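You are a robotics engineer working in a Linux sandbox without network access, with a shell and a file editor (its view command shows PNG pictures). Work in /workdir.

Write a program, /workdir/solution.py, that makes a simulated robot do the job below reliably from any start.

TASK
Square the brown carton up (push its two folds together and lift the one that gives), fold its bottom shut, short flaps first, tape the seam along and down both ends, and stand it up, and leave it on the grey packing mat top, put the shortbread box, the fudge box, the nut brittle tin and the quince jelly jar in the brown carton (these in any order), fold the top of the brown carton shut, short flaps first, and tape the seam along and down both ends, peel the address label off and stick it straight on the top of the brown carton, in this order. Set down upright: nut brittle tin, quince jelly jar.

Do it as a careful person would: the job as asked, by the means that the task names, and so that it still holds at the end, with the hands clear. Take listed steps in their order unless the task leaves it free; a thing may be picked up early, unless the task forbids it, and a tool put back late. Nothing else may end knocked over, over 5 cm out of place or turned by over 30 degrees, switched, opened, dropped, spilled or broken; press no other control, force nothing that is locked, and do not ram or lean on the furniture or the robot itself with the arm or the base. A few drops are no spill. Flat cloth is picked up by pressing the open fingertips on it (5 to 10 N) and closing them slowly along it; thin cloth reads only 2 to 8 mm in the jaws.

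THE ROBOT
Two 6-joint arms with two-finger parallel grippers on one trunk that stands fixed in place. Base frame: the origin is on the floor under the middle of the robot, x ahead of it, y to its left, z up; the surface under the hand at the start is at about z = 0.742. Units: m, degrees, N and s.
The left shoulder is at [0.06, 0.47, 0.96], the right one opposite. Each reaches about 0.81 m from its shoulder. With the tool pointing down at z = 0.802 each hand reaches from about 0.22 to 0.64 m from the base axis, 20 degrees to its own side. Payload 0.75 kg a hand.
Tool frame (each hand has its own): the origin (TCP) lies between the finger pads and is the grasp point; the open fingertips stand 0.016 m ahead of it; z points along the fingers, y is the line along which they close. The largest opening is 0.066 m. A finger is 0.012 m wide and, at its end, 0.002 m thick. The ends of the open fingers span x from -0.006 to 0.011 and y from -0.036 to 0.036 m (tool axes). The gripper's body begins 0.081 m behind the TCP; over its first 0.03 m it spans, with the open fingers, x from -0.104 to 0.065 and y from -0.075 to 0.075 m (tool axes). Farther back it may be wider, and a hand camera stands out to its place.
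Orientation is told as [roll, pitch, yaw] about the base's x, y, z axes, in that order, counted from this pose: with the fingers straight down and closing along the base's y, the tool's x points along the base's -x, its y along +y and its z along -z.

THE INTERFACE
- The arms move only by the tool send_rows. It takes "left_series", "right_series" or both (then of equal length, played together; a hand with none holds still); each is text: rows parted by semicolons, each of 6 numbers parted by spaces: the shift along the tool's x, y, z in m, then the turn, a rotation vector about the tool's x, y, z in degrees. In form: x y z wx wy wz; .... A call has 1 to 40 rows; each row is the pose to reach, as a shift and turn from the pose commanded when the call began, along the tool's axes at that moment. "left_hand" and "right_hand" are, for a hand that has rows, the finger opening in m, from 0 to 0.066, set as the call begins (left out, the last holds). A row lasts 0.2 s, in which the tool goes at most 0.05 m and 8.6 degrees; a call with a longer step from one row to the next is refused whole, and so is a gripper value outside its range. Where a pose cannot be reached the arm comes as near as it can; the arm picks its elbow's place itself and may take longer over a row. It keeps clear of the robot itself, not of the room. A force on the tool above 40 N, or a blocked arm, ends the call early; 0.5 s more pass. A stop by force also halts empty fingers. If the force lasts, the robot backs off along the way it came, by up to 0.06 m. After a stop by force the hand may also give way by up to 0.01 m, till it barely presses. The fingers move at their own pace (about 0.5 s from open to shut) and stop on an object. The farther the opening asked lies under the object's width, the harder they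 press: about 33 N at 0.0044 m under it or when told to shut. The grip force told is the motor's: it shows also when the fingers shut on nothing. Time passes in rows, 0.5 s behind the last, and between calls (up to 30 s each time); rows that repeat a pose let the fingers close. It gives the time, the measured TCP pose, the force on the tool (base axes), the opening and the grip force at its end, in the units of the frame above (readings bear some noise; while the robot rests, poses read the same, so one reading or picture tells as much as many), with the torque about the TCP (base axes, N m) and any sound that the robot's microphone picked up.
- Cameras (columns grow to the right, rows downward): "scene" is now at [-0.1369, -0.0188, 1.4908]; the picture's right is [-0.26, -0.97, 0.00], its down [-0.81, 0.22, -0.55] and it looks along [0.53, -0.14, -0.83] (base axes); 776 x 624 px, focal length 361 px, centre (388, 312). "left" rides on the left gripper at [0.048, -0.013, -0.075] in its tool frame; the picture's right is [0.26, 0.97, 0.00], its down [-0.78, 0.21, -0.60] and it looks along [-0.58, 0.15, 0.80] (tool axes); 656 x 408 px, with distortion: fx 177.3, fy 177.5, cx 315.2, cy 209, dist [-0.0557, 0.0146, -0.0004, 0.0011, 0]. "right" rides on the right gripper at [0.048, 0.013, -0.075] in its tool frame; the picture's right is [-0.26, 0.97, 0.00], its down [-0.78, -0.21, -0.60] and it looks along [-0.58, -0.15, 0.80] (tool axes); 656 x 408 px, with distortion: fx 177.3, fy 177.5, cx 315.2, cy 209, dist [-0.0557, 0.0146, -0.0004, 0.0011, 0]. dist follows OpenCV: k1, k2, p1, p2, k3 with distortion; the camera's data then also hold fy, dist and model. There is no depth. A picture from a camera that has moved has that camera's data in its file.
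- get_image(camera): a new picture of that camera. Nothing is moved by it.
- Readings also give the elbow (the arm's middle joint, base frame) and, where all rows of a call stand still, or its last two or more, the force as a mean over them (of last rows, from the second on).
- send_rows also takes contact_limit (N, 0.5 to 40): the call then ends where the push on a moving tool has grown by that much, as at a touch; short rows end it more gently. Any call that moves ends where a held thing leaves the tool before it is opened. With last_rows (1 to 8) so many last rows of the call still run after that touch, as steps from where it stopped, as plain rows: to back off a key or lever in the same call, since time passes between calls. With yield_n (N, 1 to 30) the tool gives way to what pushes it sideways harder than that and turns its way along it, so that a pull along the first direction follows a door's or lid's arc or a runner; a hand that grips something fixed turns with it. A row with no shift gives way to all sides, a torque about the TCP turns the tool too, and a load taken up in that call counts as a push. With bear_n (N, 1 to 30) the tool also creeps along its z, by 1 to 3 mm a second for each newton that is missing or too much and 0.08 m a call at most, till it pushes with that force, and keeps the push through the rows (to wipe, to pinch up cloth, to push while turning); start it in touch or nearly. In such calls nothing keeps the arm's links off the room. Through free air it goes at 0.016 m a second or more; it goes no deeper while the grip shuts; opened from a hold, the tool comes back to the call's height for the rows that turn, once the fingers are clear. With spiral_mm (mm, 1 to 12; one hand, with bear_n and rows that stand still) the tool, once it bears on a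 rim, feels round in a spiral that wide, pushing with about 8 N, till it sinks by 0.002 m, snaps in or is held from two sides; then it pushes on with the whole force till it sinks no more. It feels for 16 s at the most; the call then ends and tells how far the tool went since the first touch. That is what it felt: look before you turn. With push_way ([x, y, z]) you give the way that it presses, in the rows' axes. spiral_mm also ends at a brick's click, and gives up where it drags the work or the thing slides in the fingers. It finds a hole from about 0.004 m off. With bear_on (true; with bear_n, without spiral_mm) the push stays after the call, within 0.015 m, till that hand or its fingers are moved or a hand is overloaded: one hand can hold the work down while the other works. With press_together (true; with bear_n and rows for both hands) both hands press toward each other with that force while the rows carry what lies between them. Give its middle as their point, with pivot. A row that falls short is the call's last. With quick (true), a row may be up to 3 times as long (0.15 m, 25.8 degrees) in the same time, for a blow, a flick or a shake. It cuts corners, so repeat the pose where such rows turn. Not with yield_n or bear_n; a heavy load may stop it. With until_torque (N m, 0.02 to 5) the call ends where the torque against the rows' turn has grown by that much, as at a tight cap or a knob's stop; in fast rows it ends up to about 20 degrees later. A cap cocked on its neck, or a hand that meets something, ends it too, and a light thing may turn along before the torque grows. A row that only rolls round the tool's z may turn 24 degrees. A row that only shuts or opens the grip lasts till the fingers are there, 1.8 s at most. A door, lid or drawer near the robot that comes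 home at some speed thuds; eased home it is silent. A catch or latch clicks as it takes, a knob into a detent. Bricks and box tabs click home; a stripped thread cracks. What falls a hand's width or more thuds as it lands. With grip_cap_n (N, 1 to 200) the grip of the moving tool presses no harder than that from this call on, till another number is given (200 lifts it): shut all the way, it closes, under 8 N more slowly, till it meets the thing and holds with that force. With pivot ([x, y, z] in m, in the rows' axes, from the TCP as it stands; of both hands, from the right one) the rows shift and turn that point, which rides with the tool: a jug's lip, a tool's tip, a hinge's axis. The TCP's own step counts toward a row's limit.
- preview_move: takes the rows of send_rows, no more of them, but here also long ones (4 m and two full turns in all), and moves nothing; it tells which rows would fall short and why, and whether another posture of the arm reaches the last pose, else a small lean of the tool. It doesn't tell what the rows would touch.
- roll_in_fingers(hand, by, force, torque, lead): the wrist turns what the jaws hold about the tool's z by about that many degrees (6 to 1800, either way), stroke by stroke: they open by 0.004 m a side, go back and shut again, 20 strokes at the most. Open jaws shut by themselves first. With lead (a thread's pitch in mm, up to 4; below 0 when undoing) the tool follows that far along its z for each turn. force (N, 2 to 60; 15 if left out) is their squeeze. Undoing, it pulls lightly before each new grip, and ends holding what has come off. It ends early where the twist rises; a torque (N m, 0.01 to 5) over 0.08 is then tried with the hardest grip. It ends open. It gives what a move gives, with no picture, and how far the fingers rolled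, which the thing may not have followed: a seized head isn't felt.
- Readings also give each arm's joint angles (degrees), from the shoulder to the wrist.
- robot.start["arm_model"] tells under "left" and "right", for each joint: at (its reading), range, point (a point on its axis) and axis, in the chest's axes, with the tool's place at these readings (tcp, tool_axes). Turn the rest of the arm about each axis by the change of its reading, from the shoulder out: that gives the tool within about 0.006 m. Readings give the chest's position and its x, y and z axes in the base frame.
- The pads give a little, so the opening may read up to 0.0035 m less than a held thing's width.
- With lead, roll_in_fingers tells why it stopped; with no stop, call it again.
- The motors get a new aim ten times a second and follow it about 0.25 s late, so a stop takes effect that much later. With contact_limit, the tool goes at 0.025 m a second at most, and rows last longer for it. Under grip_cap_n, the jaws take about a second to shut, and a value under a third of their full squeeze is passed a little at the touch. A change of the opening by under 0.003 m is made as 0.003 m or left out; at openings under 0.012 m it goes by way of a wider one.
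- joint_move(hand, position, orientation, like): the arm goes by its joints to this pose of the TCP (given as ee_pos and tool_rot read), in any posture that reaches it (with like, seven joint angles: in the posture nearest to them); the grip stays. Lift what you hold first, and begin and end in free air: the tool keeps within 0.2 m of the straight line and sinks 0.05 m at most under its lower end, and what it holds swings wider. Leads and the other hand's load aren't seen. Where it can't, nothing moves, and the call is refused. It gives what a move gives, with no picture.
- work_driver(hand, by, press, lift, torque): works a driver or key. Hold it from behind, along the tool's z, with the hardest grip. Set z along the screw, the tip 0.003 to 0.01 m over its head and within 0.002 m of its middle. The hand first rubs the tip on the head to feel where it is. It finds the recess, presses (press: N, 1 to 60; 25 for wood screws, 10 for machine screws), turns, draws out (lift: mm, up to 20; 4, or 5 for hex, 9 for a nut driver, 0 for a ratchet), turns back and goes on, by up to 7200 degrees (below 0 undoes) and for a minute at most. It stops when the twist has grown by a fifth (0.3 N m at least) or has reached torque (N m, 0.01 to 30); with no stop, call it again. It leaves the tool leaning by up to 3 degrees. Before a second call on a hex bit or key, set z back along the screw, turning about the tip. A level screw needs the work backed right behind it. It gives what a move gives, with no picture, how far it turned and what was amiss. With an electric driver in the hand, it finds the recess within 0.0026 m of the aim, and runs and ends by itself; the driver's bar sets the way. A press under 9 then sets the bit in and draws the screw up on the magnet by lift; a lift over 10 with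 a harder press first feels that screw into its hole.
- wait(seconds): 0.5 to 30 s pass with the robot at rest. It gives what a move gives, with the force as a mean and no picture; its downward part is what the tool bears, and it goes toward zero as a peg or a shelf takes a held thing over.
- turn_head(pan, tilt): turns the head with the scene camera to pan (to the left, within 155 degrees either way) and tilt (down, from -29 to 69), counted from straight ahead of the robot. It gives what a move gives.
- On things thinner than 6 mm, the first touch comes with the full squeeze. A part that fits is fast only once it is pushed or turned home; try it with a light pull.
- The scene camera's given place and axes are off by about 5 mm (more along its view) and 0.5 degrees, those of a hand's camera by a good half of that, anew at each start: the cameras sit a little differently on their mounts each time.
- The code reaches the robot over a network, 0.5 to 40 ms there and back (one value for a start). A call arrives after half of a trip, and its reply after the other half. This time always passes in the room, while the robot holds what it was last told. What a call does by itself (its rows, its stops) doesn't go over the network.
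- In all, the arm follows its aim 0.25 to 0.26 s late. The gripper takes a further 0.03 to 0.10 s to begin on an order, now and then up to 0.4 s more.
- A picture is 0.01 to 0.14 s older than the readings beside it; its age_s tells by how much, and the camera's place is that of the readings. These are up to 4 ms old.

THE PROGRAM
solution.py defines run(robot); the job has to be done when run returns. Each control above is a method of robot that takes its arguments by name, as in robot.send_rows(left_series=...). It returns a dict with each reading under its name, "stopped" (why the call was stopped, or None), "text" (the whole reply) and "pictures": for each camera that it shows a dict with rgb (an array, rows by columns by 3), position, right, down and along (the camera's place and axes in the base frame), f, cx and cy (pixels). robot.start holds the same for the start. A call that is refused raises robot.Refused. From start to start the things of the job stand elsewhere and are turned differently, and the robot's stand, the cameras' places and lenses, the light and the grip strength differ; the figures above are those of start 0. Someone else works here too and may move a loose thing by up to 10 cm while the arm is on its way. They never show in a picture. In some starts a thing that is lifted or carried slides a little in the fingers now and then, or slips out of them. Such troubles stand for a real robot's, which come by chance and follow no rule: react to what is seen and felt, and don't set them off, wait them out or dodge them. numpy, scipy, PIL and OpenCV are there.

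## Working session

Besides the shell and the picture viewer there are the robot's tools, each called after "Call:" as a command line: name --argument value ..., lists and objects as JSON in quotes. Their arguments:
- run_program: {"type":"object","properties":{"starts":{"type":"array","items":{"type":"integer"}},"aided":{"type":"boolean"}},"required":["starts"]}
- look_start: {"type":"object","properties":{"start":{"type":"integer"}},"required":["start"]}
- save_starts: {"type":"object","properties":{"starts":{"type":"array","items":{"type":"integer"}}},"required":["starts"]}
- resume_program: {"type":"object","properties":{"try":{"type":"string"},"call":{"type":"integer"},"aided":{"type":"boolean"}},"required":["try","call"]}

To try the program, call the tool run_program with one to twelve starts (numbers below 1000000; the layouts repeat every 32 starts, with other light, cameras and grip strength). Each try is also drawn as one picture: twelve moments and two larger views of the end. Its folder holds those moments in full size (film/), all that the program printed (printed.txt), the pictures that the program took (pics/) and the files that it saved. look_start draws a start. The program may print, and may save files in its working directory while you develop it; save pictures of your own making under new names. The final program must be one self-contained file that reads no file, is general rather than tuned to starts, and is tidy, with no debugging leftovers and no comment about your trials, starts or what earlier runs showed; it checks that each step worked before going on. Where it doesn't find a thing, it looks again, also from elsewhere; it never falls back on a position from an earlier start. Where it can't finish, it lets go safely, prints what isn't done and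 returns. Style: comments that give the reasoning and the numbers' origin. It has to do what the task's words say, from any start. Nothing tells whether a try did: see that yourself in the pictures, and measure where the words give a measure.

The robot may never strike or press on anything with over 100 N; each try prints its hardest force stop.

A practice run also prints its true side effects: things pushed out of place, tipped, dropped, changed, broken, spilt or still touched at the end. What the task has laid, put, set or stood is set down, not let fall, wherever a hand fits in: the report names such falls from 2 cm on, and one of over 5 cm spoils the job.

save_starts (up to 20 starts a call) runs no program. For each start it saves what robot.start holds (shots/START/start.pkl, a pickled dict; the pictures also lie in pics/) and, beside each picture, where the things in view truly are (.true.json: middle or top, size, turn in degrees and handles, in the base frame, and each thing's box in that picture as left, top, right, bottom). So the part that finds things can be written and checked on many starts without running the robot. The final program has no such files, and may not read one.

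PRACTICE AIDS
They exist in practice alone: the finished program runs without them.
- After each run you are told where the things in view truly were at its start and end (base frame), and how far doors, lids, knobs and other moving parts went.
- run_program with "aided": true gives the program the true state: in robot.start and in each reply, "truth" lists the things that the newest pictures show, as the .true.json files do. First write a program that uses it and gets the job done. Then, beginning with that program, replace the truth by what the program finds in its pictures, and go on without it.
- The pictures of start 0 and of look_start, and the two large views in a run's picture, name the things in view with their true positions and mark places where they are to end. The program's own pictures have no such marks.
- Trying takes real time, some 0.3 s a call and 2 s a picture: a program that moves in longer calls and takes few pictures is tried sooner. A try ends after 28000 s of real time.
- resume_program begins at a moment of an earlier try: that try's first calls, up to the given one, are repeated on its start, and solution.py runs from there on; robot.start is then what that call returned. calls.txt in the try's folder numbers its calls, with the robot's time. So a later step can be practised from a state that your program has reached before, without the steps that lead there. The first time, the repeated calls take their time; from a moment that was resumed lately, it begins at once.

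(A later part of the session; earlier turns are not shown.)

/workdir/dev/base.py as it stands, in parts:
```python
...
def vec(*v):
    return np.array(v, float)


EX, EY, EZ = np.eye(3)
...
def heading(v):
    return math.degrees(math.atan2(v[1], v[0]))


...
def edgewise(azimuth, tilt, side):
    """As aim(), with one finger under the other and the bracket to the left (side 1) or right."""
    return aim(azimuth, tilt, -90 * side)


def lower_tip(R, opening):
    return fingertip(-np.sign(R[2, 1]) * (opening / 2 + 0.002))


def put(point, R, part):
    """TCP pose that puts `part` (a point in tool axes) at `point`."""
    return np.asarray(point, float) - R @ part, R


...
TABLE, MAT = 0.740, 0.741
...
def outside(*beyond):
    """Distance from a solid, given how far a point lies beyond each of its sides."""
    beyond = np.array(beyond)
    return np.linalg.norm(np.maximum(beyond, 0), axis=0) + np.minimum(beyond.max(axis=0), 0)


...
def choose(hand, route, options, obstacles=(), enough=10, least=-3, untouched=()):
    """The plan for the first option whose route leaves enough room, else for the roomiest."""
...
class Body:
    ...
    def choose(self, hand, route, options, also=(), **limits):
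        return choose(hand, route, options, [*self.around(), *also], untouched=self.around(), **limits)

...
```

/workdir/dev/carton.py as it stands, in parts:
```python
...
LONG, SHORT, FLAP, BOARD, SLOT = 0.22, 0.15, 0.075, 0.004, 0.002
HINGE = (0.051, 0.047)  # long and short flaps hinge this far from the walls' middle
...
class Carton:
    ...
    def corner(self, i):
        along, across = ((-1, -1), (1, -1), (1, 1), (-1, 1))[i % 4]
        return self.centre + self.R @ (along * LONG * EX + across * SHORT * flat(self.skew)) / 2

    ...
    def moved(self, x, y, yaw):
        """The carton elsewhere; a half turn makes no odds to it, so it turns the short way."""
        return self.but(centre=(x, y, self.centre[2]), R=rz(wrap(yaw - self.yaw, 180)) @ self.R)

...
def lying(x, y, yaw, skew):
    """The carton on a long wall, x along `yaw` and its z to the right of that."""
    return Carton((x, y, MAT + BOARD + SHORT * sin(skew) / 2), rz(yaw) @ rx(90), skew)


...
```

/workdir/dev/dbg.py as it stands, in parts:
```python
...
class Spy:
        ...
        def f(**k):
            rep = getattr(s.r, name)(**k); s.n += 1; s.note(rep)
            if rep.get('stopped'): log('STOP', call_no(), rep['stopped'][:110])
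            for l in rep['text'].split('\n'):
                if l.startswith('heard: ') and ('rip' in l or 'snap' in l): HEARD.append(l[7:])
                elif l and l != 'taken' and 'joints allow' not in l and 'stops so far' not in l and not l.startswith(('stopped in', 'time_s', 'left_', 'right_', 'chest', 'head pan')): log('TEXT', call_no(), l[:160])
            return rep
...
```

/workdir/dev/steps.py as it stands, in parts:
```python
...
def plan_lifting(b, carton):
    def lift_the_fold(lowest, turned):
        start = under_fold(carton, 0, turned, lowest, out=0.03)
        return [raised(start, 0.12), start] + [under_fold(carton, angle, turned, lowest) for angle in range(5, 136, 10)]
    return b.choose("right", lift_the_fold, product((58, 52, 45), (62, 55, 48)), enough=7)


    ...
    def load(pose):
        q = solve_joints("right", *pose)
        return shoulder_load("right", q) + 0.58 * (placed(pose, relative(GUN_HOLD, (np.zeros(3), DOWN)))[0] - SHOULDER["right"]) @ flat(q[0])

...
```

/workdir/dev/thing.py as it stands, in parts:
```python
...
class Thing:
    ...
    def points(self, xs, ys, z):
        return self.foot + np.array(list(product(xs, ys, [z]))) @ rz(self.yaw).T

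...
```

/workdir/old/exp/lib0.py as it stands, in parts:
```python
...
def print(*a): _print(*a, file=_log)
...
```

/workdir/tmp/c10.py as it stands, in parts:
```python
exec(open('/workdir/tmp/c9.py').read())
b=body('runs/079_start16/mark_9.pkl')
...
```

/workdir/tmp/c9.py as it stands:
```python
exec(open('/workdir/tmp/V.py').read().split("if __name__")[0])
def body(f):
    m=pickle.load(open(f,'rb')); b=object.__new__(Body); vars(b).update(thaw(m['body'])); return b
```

```bash
cd /workdir; ./lg 21 '#144 th40' 70 150 | grep -vE 'thing|th10|th20|room'; ./lg 5 '=== MARK 2 ' 90 150 | grep -vE 'thing|th10|th20|under'
```

```text
== runs/079_start21
#144 th40 c[530 -159 795] yaw-96 zt90 sk41 f[-0 -1 1 1 -0 0 0 1] | l e[-3 -2 3] F[-3 5 17] w0 r e[2 -2 2] F[-3 1 -1] w60
#145 SEE c[536 -162 793] yaw-96 zt90 sk40 f[0 0 0 0 0 0 0 0] shown .26 err[4 -3 -1 -0 -1] f[0 1 -1 -0]
#146 th90 c[538 -102 820] yaw-94 zt90 sk88 f[0 -1 1 1 -0 0 0 1] | l e[-1 -2 3] F[-1 2 15] w0 r e[5 -5 0] F[-5 -4 3] w60
#148 th123 c[542 -66 812] yaw-95 zt91 sk117 f[0 -1 1 1 0 0 -10 1] | l e[-0 -2 3] F[0 1 14] w0 r e[9 -15 4] F[-15 -15 11] w59
#149 held c[541 -65 812] yaw-95 zt92 sk119 f[1 -1 1 1 0 0 -10 1] | l e[0 -2 3] F[1 -2 13] w0 r e[9 -12 3] F[-12 -12 8] w60
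#150 back c[538 -120 817] yaw-95 zt90 sk76 f[0 -1 1 1 -0 0 -1 1] | l e[-0 -3 3] F[-0 0 13] w0 r e[1 0 0] F[0 1 2] w60
jump left 1 -.004 .001
#156 SEE c[510 -112 820] yaw-90 zt90 sk90 f[0 0 0 0 0 0 0 0] shown .15 err[185 -615 -160 -69 22] f[4 1 -1 -0]
#157 SEE c[683 -95 809] yaw175 zt90 sk59 f[0 0 0 0 0 0 0 0] shown .19 err[359 -597 -170 4 -53] f[2 -1 1 0]
#160 SEE c[685 -91 793] yaw179 zt90 sk40 f[0 0 0 0 0 0 0 0] shown .18 err[361 -595 -186 8 -72] f[2 -1 1 0]
--- sub 2 call 161 t 237 real 610
STUCK 161 square the carton up the right hand has no way to drag the carton
#163 SEE c[681 -97 809] yaw177 zt90 sk59 f[0 0 0 0 0 0 0 0] shown .19 err[358 -600 -170 6 -53] f[2 -1 1 0]
#166 SEE c[681 -97 809] yaw177 zt90 sk59 f[0 0 0 0 0 0 0 0] shown .21 err[359 -600 -170 6 -53] f[2 -1 1 0]
#171 dragged c[322 503 979] yaw170 zt159 sk112 f[-2 1 -1 0 -4 1 1 -1] | r e[-5 -3 -7] F[7 3 -4] w66
#174 SEE c[681 -97 809] yaw177 zt90 sk59 f[0 0 0 0 0 0 0 0] shown .19 err[359 -600 -170 6 -53] f[2 -1 1 0]
--- sub 2 call 175 t 262 real 696
#177 SEE c[680 -167 808] yaw177 zt90 sk56 f[0 0 0 0 0 0 0 0] shown .26 err[357 -671 -172 6 -56] f[2 -1 1 0]
STUCK 177 square the carton up the carton is not where it was
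#183 SEE c[681 -97 809] yaw177 zt90 sk59 f[0 0 0 0 0 0 0 0] shown .19 err[359 -600 -170 6 -53] f[2 -1 1 0]
#188 dragged c[322 504 979] yaw170 zt159 sk112 f[-2 1 -1 0 -4 1 1 -1] | r e[-2 -4 -8] F[3 2 -3] w66
#191 SEE c[681 -97 809] yaw177 zt90 sk59 f[0 0 0 0 0 0 0 0] shown .19 err[359 -600 -170 6 -53] f[2 -1 1 0]
--- sub 2 call 192 t 294 real 792
#196 dragged c[321 504 979] yaw170 zt159 sk112 f[-2 1 -1 0 -4 1 1 -1] | r e[-4 -5 -9] F[7 4 -3] w66
#199 SEE c[682 -97 809] yaw177 zt90 sk59 f[0 0 0 0 0 0 0 0] shown .19 err[360 -601 -170 5 -53] f[2 -1 1 0]
--- sub 2 call 200 t 314 real 848
#206 dragged c[321 504 979] yaw170 zt159 sk112 f[-2 1 -1 0 -4 1 1 -0] | r e[-6 -4 -7] F[7 3 -4] w66
#209 SEE c[681 -97 809] yaw177 zt90 sk59 f[0 0 0 0 0 0 0 0] shown .19 err[360 -601 -170 5 -53] f[2 -1 1 0]
--- sub 2 call 210 t 335 real 905
#216 dragged c[320 504 979] yaw170 zt159 sk112 f[-2 1 -1 0 -4 1 1 -0] | r e[-3 -4 3] F[4 2 -2] w66
#219 SEE c[681 -97 809] yaw177 zt90 sk59 f[0 0 0 0 0 0 0 0] shown .19 err[360 -601 -170 5 -53] f[2 -1 1 0]
--- sub 2 call 220 t 356 real 956
STUCK 220 square the carton up the carton does not stay square
GAVE UP
== runs/079_start5
=== MARK 2 square the carton up call 64 t 80 real 208
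PLACE room 7 nr 49 c[480 -190 748] yaw-102 zt90 sk2 f[0 0 0 0 0 0 0 0]
r drag_the_carton room 14 [15, 0, 0] [31 5 120 3 40 -10] 
#66 SEE c[390 -257 748] yaw-88 zt90 sk2 f[0 0 0 0 0 0 0 0] shown .27 err[1 1 0 0 0] f[0 0 0 0]
#69 dragged c[480 -189 748] yaw-100 zt90 sk2 f[0 0 0 0 0 0 0 0] | r e[-1 -1 3] F[-8 -6 14] w66
#72 SEE c[481 -191 748] yaw-100 zt90 sk2 f[0 0 0 0 0 0 0 0] shown .27 err[2 -1 0 -1 0] f[-0 0 0 0]
--- sub 2 call 73 t 96 real 246
PLACE room 11 nr 0 c[481 -191 748] yaw-100 zt90 sk2 f[0 0 0 0 0 0 0 0]
r lift_the_fold room 17 [58, 62] [-9 3 144 98 46 129] 
l pin_the_ledge room 11 [-10, 45] [74 46 68 -51 47 -7] 
#75 SEE c[481 -191 748] yaw-100 zt90 sk2 f[0 0 0 0 0 0 0 0] shown .22 err[3 -1 0 -0 0] f[-0 0 0 0]
1.0 1.1 -1.5 -.2 .8 .8 -1.2 .4 -.2 mat .7393 ledge .0029
#92 pin c[488 -193 748] yaw-105 zt90 sk2 f[-0 0 0 0 0 0 0 0] | l e[-4 -2 3] F[-6 11 19] w0
#93 SEE c[489 -194 748] yaw-105 zt90 sk2 f[0 0 0 0 0 0 0 0] shown .23 err[3 0 0 -0 0] f[0 0 0 -0]
r lift_the_fold room 17 [58, 62] [-8 2 145 100 45 129] 
#105 th40 c[493 -176 796] yaw-105 zt91 sk40 f[-0 0 0 0 0 0 0 0] | l e[-3 -3 3] F[-2 5 16] w0 r e[3 -3 3] F[-2 -1 -4] w60
#106 SEE c[495 -179 793] yaw-106 zt90 sk40 f[0 0 0 0 0 0 0 0] shown .23 err[3 -2 -3 -1 -0] f[0 0 0 -0]
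#107 th90 c[509 -120 820] yaw-105 zt90 sk90 f[-0 0 0 0 0 0 0 0] | l e[-3 -3 3] F[-2 2 14] w0 r e[4 -3 2] F[-5 -3 3] w60
#111 th127 c[520 -77 805] yaw-105 zt90 sk127 f[-0 0 -0 3 0 0 0 0] | l e[-2 -3 3] F[-1 1 16] w0 r e[3 -5 2] F[-11 -9 8] w60
#112 held c[521 -77 806] yaw-105 zt91 sk129 f[-1 0 -1 4 0 0 0 0] | l e[-1 -3 3] F[-0 -0 13] w0 r e[4 -3 2] F[-8 -6 4] w60
#113 back c[507 -132 819] yaw-105 zt90 sk83 f[-0 0 -1 1 0 0 0 0] | l e[-1 -3 3] F[1 1 14] w0 r e[0 1 1] F[2 0 2] w60
jump left 1 .005 .010
#119 SEE c[511 -128 818] yaw-106 zt90 sk76 f[0 0 0 0 0 0 0 0] shown .24 err[6 5 -1 0 -5] f[0 0 1 -1]
--- sub 2 call 120 t 164 real 418
PLACE room 10 nr 0 c[511 -128 818] yaw-106 zt90 sk76 f[0 0 0 0 0 0 0 0]
r lift_the_fold room 17 [58, 62] [-3 1 147 110 40 126] 
l pin_the_ledge room 10 [0, 45] [71 46 68 -51 49 -5] 
jump left 2 .008 .013
#123 SEE c[511 -127 818] yaw-106 zt90 sk76 f[0 0 0 0 0 0 0 0] shown .26 err[6 5 -2 -0 -5] f[0 0 1 -1]
0.0 -.2 -.1 .2 -.6 -.5 .2 1.0 -.7 mat .7393 ledge .0028
#140 pin c[507 -133 819] yaw-105 zt90 sk82 f[-0 0 -1 1 0 0 0 0] | l e[-3 -0 3] F[-6 9 18] w0
#141 SEE c[512 -129 818] yaw-106 zt90 sk76 f[0 0 0 0 0 0 0 0] shown .25 err[6 5 -1 -0 -5] f[0 0 1 -1]
r lift_the_fold room 17 [58, 62] [-5 3 144 103 43 128] 
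#153 th40 c[508 -134 819] yaw-105 zt90 sk82 f[-0 0 -1 1 0 0 0 0] | l e[-2 -1 3] F[-4 5 16] w0 r e[4 -0 5] F[-1 1 -2] w60
#154 SEE c[513 -130 818] yaw-105 zt90 sk76 f[0 0 0 0 0 0 0 0] shown .25 err[6 5 -1 0 -5] f[0 0 1 -1]
#155 back c[508 -134 819] yaw-106 zt90 sk82 f[-0 0 -1 1 0 0 0 0] | l e[-2 -2 3] F[-3 4 17] w0 r e[0 -0 0] F[1 -0 3] w60
#161 SEE c[512 -131 818] yaw-106 zt90 sk76 f[0 0 0 0 0 0 0 0] shown .24 err[4 5 -1 -0 -5] f[0 0 1 -1]
--- sub 2 call 162 t 216 real 533
PLACE room 10 nr 0 c[512 -131 818] yaw-106 zt90 sk76 f[0 0 0 0 0 0 0 0]
r lift_the_fold room 17 [58, 62] [-4 1 148 110 41 126] 
l pin_the_ledge room 10 [0, 45] [71 47 67 -50 49 -6] 
jump left 2 .008 .013
#165 SEE c[513 -132 818] yaw-106 zt90 sk77 f[0 0 0 0 0 0 0 0] shown .25 err[6 5 -1 0 -4] f[0 0 1 -1]
0.2 .1 .3 -.0 -1.1 -.2 -.2 .3 .9 mat .7392 ledge .0031
#182 pin c[510 -137 819] yaw-105 zt90 sk81 f[-0 0 -1 1 0 0 0 0] | l e[-2 -1 3] F[-5 11 18] w0
#183 SEE c[514 -135 818] yaw-106 zt90 sk77 f[0 0 0 0 0 0 0 0] shown .24 err[5 4 -1 -0 -4] f[0 0 1 -1]
r lift_the_fold room 17 [58, 62] [-7 3 144 101 44 129] 
#195 th40 c[511 -138 819] yaw-105 zt90 sk81 f[-0 0 -1 1 0 0 0 0] | l e[-2 -2 3] F[-4 6 17] w0 r e[2 1 2] F[-1 1 -4] w60
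#196 SEE c[514 -135 818] yaw-106 zt90 sk76 f[0 0 0 0 0 0 0 0] shown .25 err[5 5 -1 -0 -5] f[0 0 1 -1]
#197 back c[511 -138 819] yaw-105 zt90 sk81 f[-0 0 -1 1 0 0 0 0] | l e[-1 -2 3] F[-3 5 16] w0 r e[-0 0 0] F[1 -1 2] w60
#203 SEE c[512 -137 818] yaw-105 zt90 sk78 f[0 0 0 0 0 0 0 0] shown .26 err[2 3 -1 1 -3] f[0 0 1 -1]
--- sub 2 call 204 t 267 real 656
STUCK 204 square the carton up the carton does not stay square
#206 SEE c[511 -137 818] yaw-105 zt90 sk78 f[0 0 0 0 0 0 0 0] shown .26 err[1 3 -1 1 -3] f[0 0 1 -1]
PLACE room 8 nr 0 c[511 -137 818] yaw-105 zt90 sk78 f[0 0 0 0 0 0 0 0]
r lift_the_fold room 17 [58, 62] [-6 1 147 106 42 127] 
l pin_the_ledge room 8 [0, 45] [72 49 63 -49 51 -7] 
jump left 2 .008 .013
#210 SEE c[513 -137 818] yaw-105 zt90 sk78 f[0 0 0 0 0 0 0 0] shown .25 err[3 3 -1 1 -3] f[0 0 1 -1]
-.5 -1.9 .3 .5 .0 .7 .4 -.7 -1.2 mat .7392 ledge .003
#227 pin c[512 -140 819] yaw-105 zt90 sk81 f[-0 0 -1 1 0 0 0 0] | l e[-2 1 3] F[-5 10 19] w0
#228 SEE c[516 -139 818] yaw-105 zt90 sk78 f[0 0 0 0 0 0 0 0] shown .24 err[5 2 -1 0 -3] f[0 0 1 -1]
r lift_the_fold room 16 [58, 62] [-8 4 143 99 45 130] 
#240 th40 c[513 -141 819] yaw-105 zt90 sk81 f[-0 0 -1 1 0 0 0 0] | l e[-2 0 3] F[-3 5 16] w0 r e[4 -1 4] F[-1 0 -3] w60
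#241 SEE c[516 -140 818] yaw-105 zt90 sk78 f[0 0 0 0 0 0 0 0] shown .25 err[4 3 -1 0 -3] f[0 0 1 -1]
#242 back c[513 -141 819] yaw-105 zt90 sk81 f[-0 0 -0 1 0 0 0 0] | l e[-1 0 3] F[-1 3 15] w0 r e[-0 1 -1] F[-0 -0 5] w60
#248 SEE c[516 -140 818] yaw-105 zt90 sk78 f[0 0 0 0 0 0 0 0] shown .25 err[4 3 -1 0 -3] f[0 0 1 -1]
--- sub 2 call 249 t 322 real 803
PLACE room 11 nr 0 c[516 -140 818] yaw-105 zt90 sk78 f[0 0 0 0 0 0 0 0]
r lift_the_fold room 17 [58, 62] [-7 2 146 105 42 127] 
l pin_the_ledge room 11 [-10, 45] [70 45 70 -50 41 -13] 
jump left 2 .008 .013
```

```bash
cd /workdir; cat > tmp/c11.py <<'E'
exec(open('/workdir/tmp/c9.py').read())
note=lambda *a: None
b=body('runs/079_start15/mark_2.pkl'); b.things={}; b.mat=vec(0.51,-0.26,0)
def pin(carton, at):
    near=carton.R[:,2]; ledge=carton.corner(0) + carton.R @ vec(at, 0, HINGE[0] + FLAP)
    def rising_flaps(points):
        return outside((ledge - points) @ -near - 0.002, points[:, 2] - MAT - SHORT - 0.01)
    def pin_the_ledge(turned, tilt):
        R = edgewise(heading(-near) + turned, tilt, -1)
        return [put(ledge + near * out + z * EZ, R, lower_tip(R, 0)) for out, z in ((0.05, 0.1), (0.02, -0.002), (-0.01, -0.002))][:2]+[put(ledge-0.002*EZ,R,lower_tip(R,0))]
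    try: p=b.choose("left", pin_the_ledge, product((0, -10,-20), (45, 48, 52)), [rising_flaps], enough=20,least=-20); return '%3.0f(%d,%d)'%(p.room,*p.option)
    except NoWay: return '     x     '
for at in (0.11,0.085):
  for yaw in (-120,-110,-100,-90):
    for x in (0.44,0.48,0.52):
        o=[]
        for y in (-0.19,-0.22,-0.25,-0.28,-0.31):
            c=lying(x,y,yaw,2)
            try: l=plan_lifting(b,c.moved(*(c.centre - 0.012 * c.R[:,2] + 0.004 * c.R[:, 0])[:2], c.yaw - 4)).room if at>0.1 else 0
            except NoWay: l=-9
            o.append('%-11s %3.0f'%(pin(c,at),l))
        print(at,yaw,x,' | '.join(o))
E
python3 tmp/c11.py; python3 - <<'E'
import json,glob
for s in range(32):
    T={t['name']:t for f in sorted(glob.glob('/workdir/shots/%d/pics/*.true.json'%s)) for t in json.load(open(f))['things']}
    m=T['grey packing mat top']['top']; f=T['label feeder']
    if m[1]<-0.2: print(s,m[:2],f['centre'][:2],f['yaw']+90, end=' ;  ')
E
```

```text
0.11 -120 0.44  11(0,45)     3 |  11(0,45)     1 |   9(0,45)     1 |   6(-10,45)   2 |   3(-20,48)   7
0.11 -120 0.48  14(0,48)    10 |  14(-10,48)   9 |   9(-10,48)   9 |   6(-20,48)  10 |  -1(-20,52)  12
0.11 -120 0.52  13(0,48)    14 |  11(-10,48)  14 |   6(-20,48)  14 |   2(-20,52)  15 |  -8(-20,52)  17
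0.11 -110 0.44  -0(-10,45)   8 |  -0(-10,45)   8 |  -0(-10,45)   8 |  -0(-20,45)   8 |  -6(-20,45)   8
0.11 -110 0.48  14(-10,48)  15 |  12(-20,48)  15 |   8(-20,48)  17 |   2(-20,52)  17 |  -8(-20,52)  17
0.11 -110 0.52  13(-10,48)  17 |  11(-20,48)  17 |   5(-20,52)  17 |  -2(-20,52)  17 |      x       17
0.11 -100 0.44 -13(-20,45)  17 | -13(-20,45)  17 | -13(-20,45)  17 | -13(-20,45)  17 |      x       17
0.11 -100 0.48   9(-10,45)  17 |   6(-20,45)  17 |   2(-20,48)  17 |  -8(-20,52)  17 |      x       17
0.11 -100 0.52  11(-20,48)  17 |   6(-20,48)  17 |  -1(-20,52)  17 |      x       17 |      x       17
0.11 -90 0.44      x       17 |      x       17 |      x       17 |      x       17 |      x       17
0.11 -90 0.48   3(-20,45)  17 |  -1(-20,45)  17 |      x       17 |      x       17 |      x       17
0.11 -90 0.52   4(-20,48)  17 |  -4(-20,52)  17 |      x       17 |      x       17 |      x       17
0.085 -120 0.44  14(0,48)     0 |  14(0,48)     0 |  14(-10,48)   0 |  10(-10,48)   0 |   7(-20,48)   0
0.085 -120 0.48  14(0,48)     0 |  14(0,48)     0 |  12(-10,48)   0 |   7(-20,48)   0 |   3(-20,52)   0
0.085 -120 0.52  14(0,48)     0 |  11(0,48)     0 |   8(-10,48)   0 |   4(-20,48)   0 |  -2(-20,52)   0
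0.085 -110 0.44   6(0,45)     0 |   6(0,45)     0 |   6(0,45)     0 |  -0(-10,45)   0 |  -0(-20,45)   0
0.085 -110 0.48  14(0,48)     0 |  14(-10,48)   0 |  12(-20,48)   0 |   6(-20,48)   0 |  -0(-20,52)   0
0.085 -110 0.52  14(-10,48)   0 |  12(-20,48)   0 |   9(-20,48)   0 |   3(-20,52)   0 |  -6(-20,52)   0
0.085 -100 0.44  -9(-20,45)   0 |  -9(-20,45)   0 |  -9(-20,45)   0 |  -9(-20,45)   0 | -10(-20,48)   0
0.085 -100 0.48  10(0,45)     0 |   9(-10,45)   0 |   7(-20,48)   0 |  -0(-20,48)   0 |      x        0
0.085 -100 0.52  12(-10,48)   0 |  10(-20,48)   0 |   4(-20,52)   0 |  -4(-20,52)   0 |      x        0
0.085 -90 0.44      x        0 |      x        0 |      x        0 |      x        0 |      x        0
0.085 -90 0.48   3(-20,45)   0 |   3(-20,45)   0 |  -2(-20,48)   0 |      x        0 |      x        0
0.085 -90 0.52  10(-20,48)   0 |   3(-20,48)   0 |  -6(-20,52)   0 |      x        0 |      x        0Traceback (most recent call last):
  File "<stdin>", line 4, in <module>
KeyError: 'label feeder'
```

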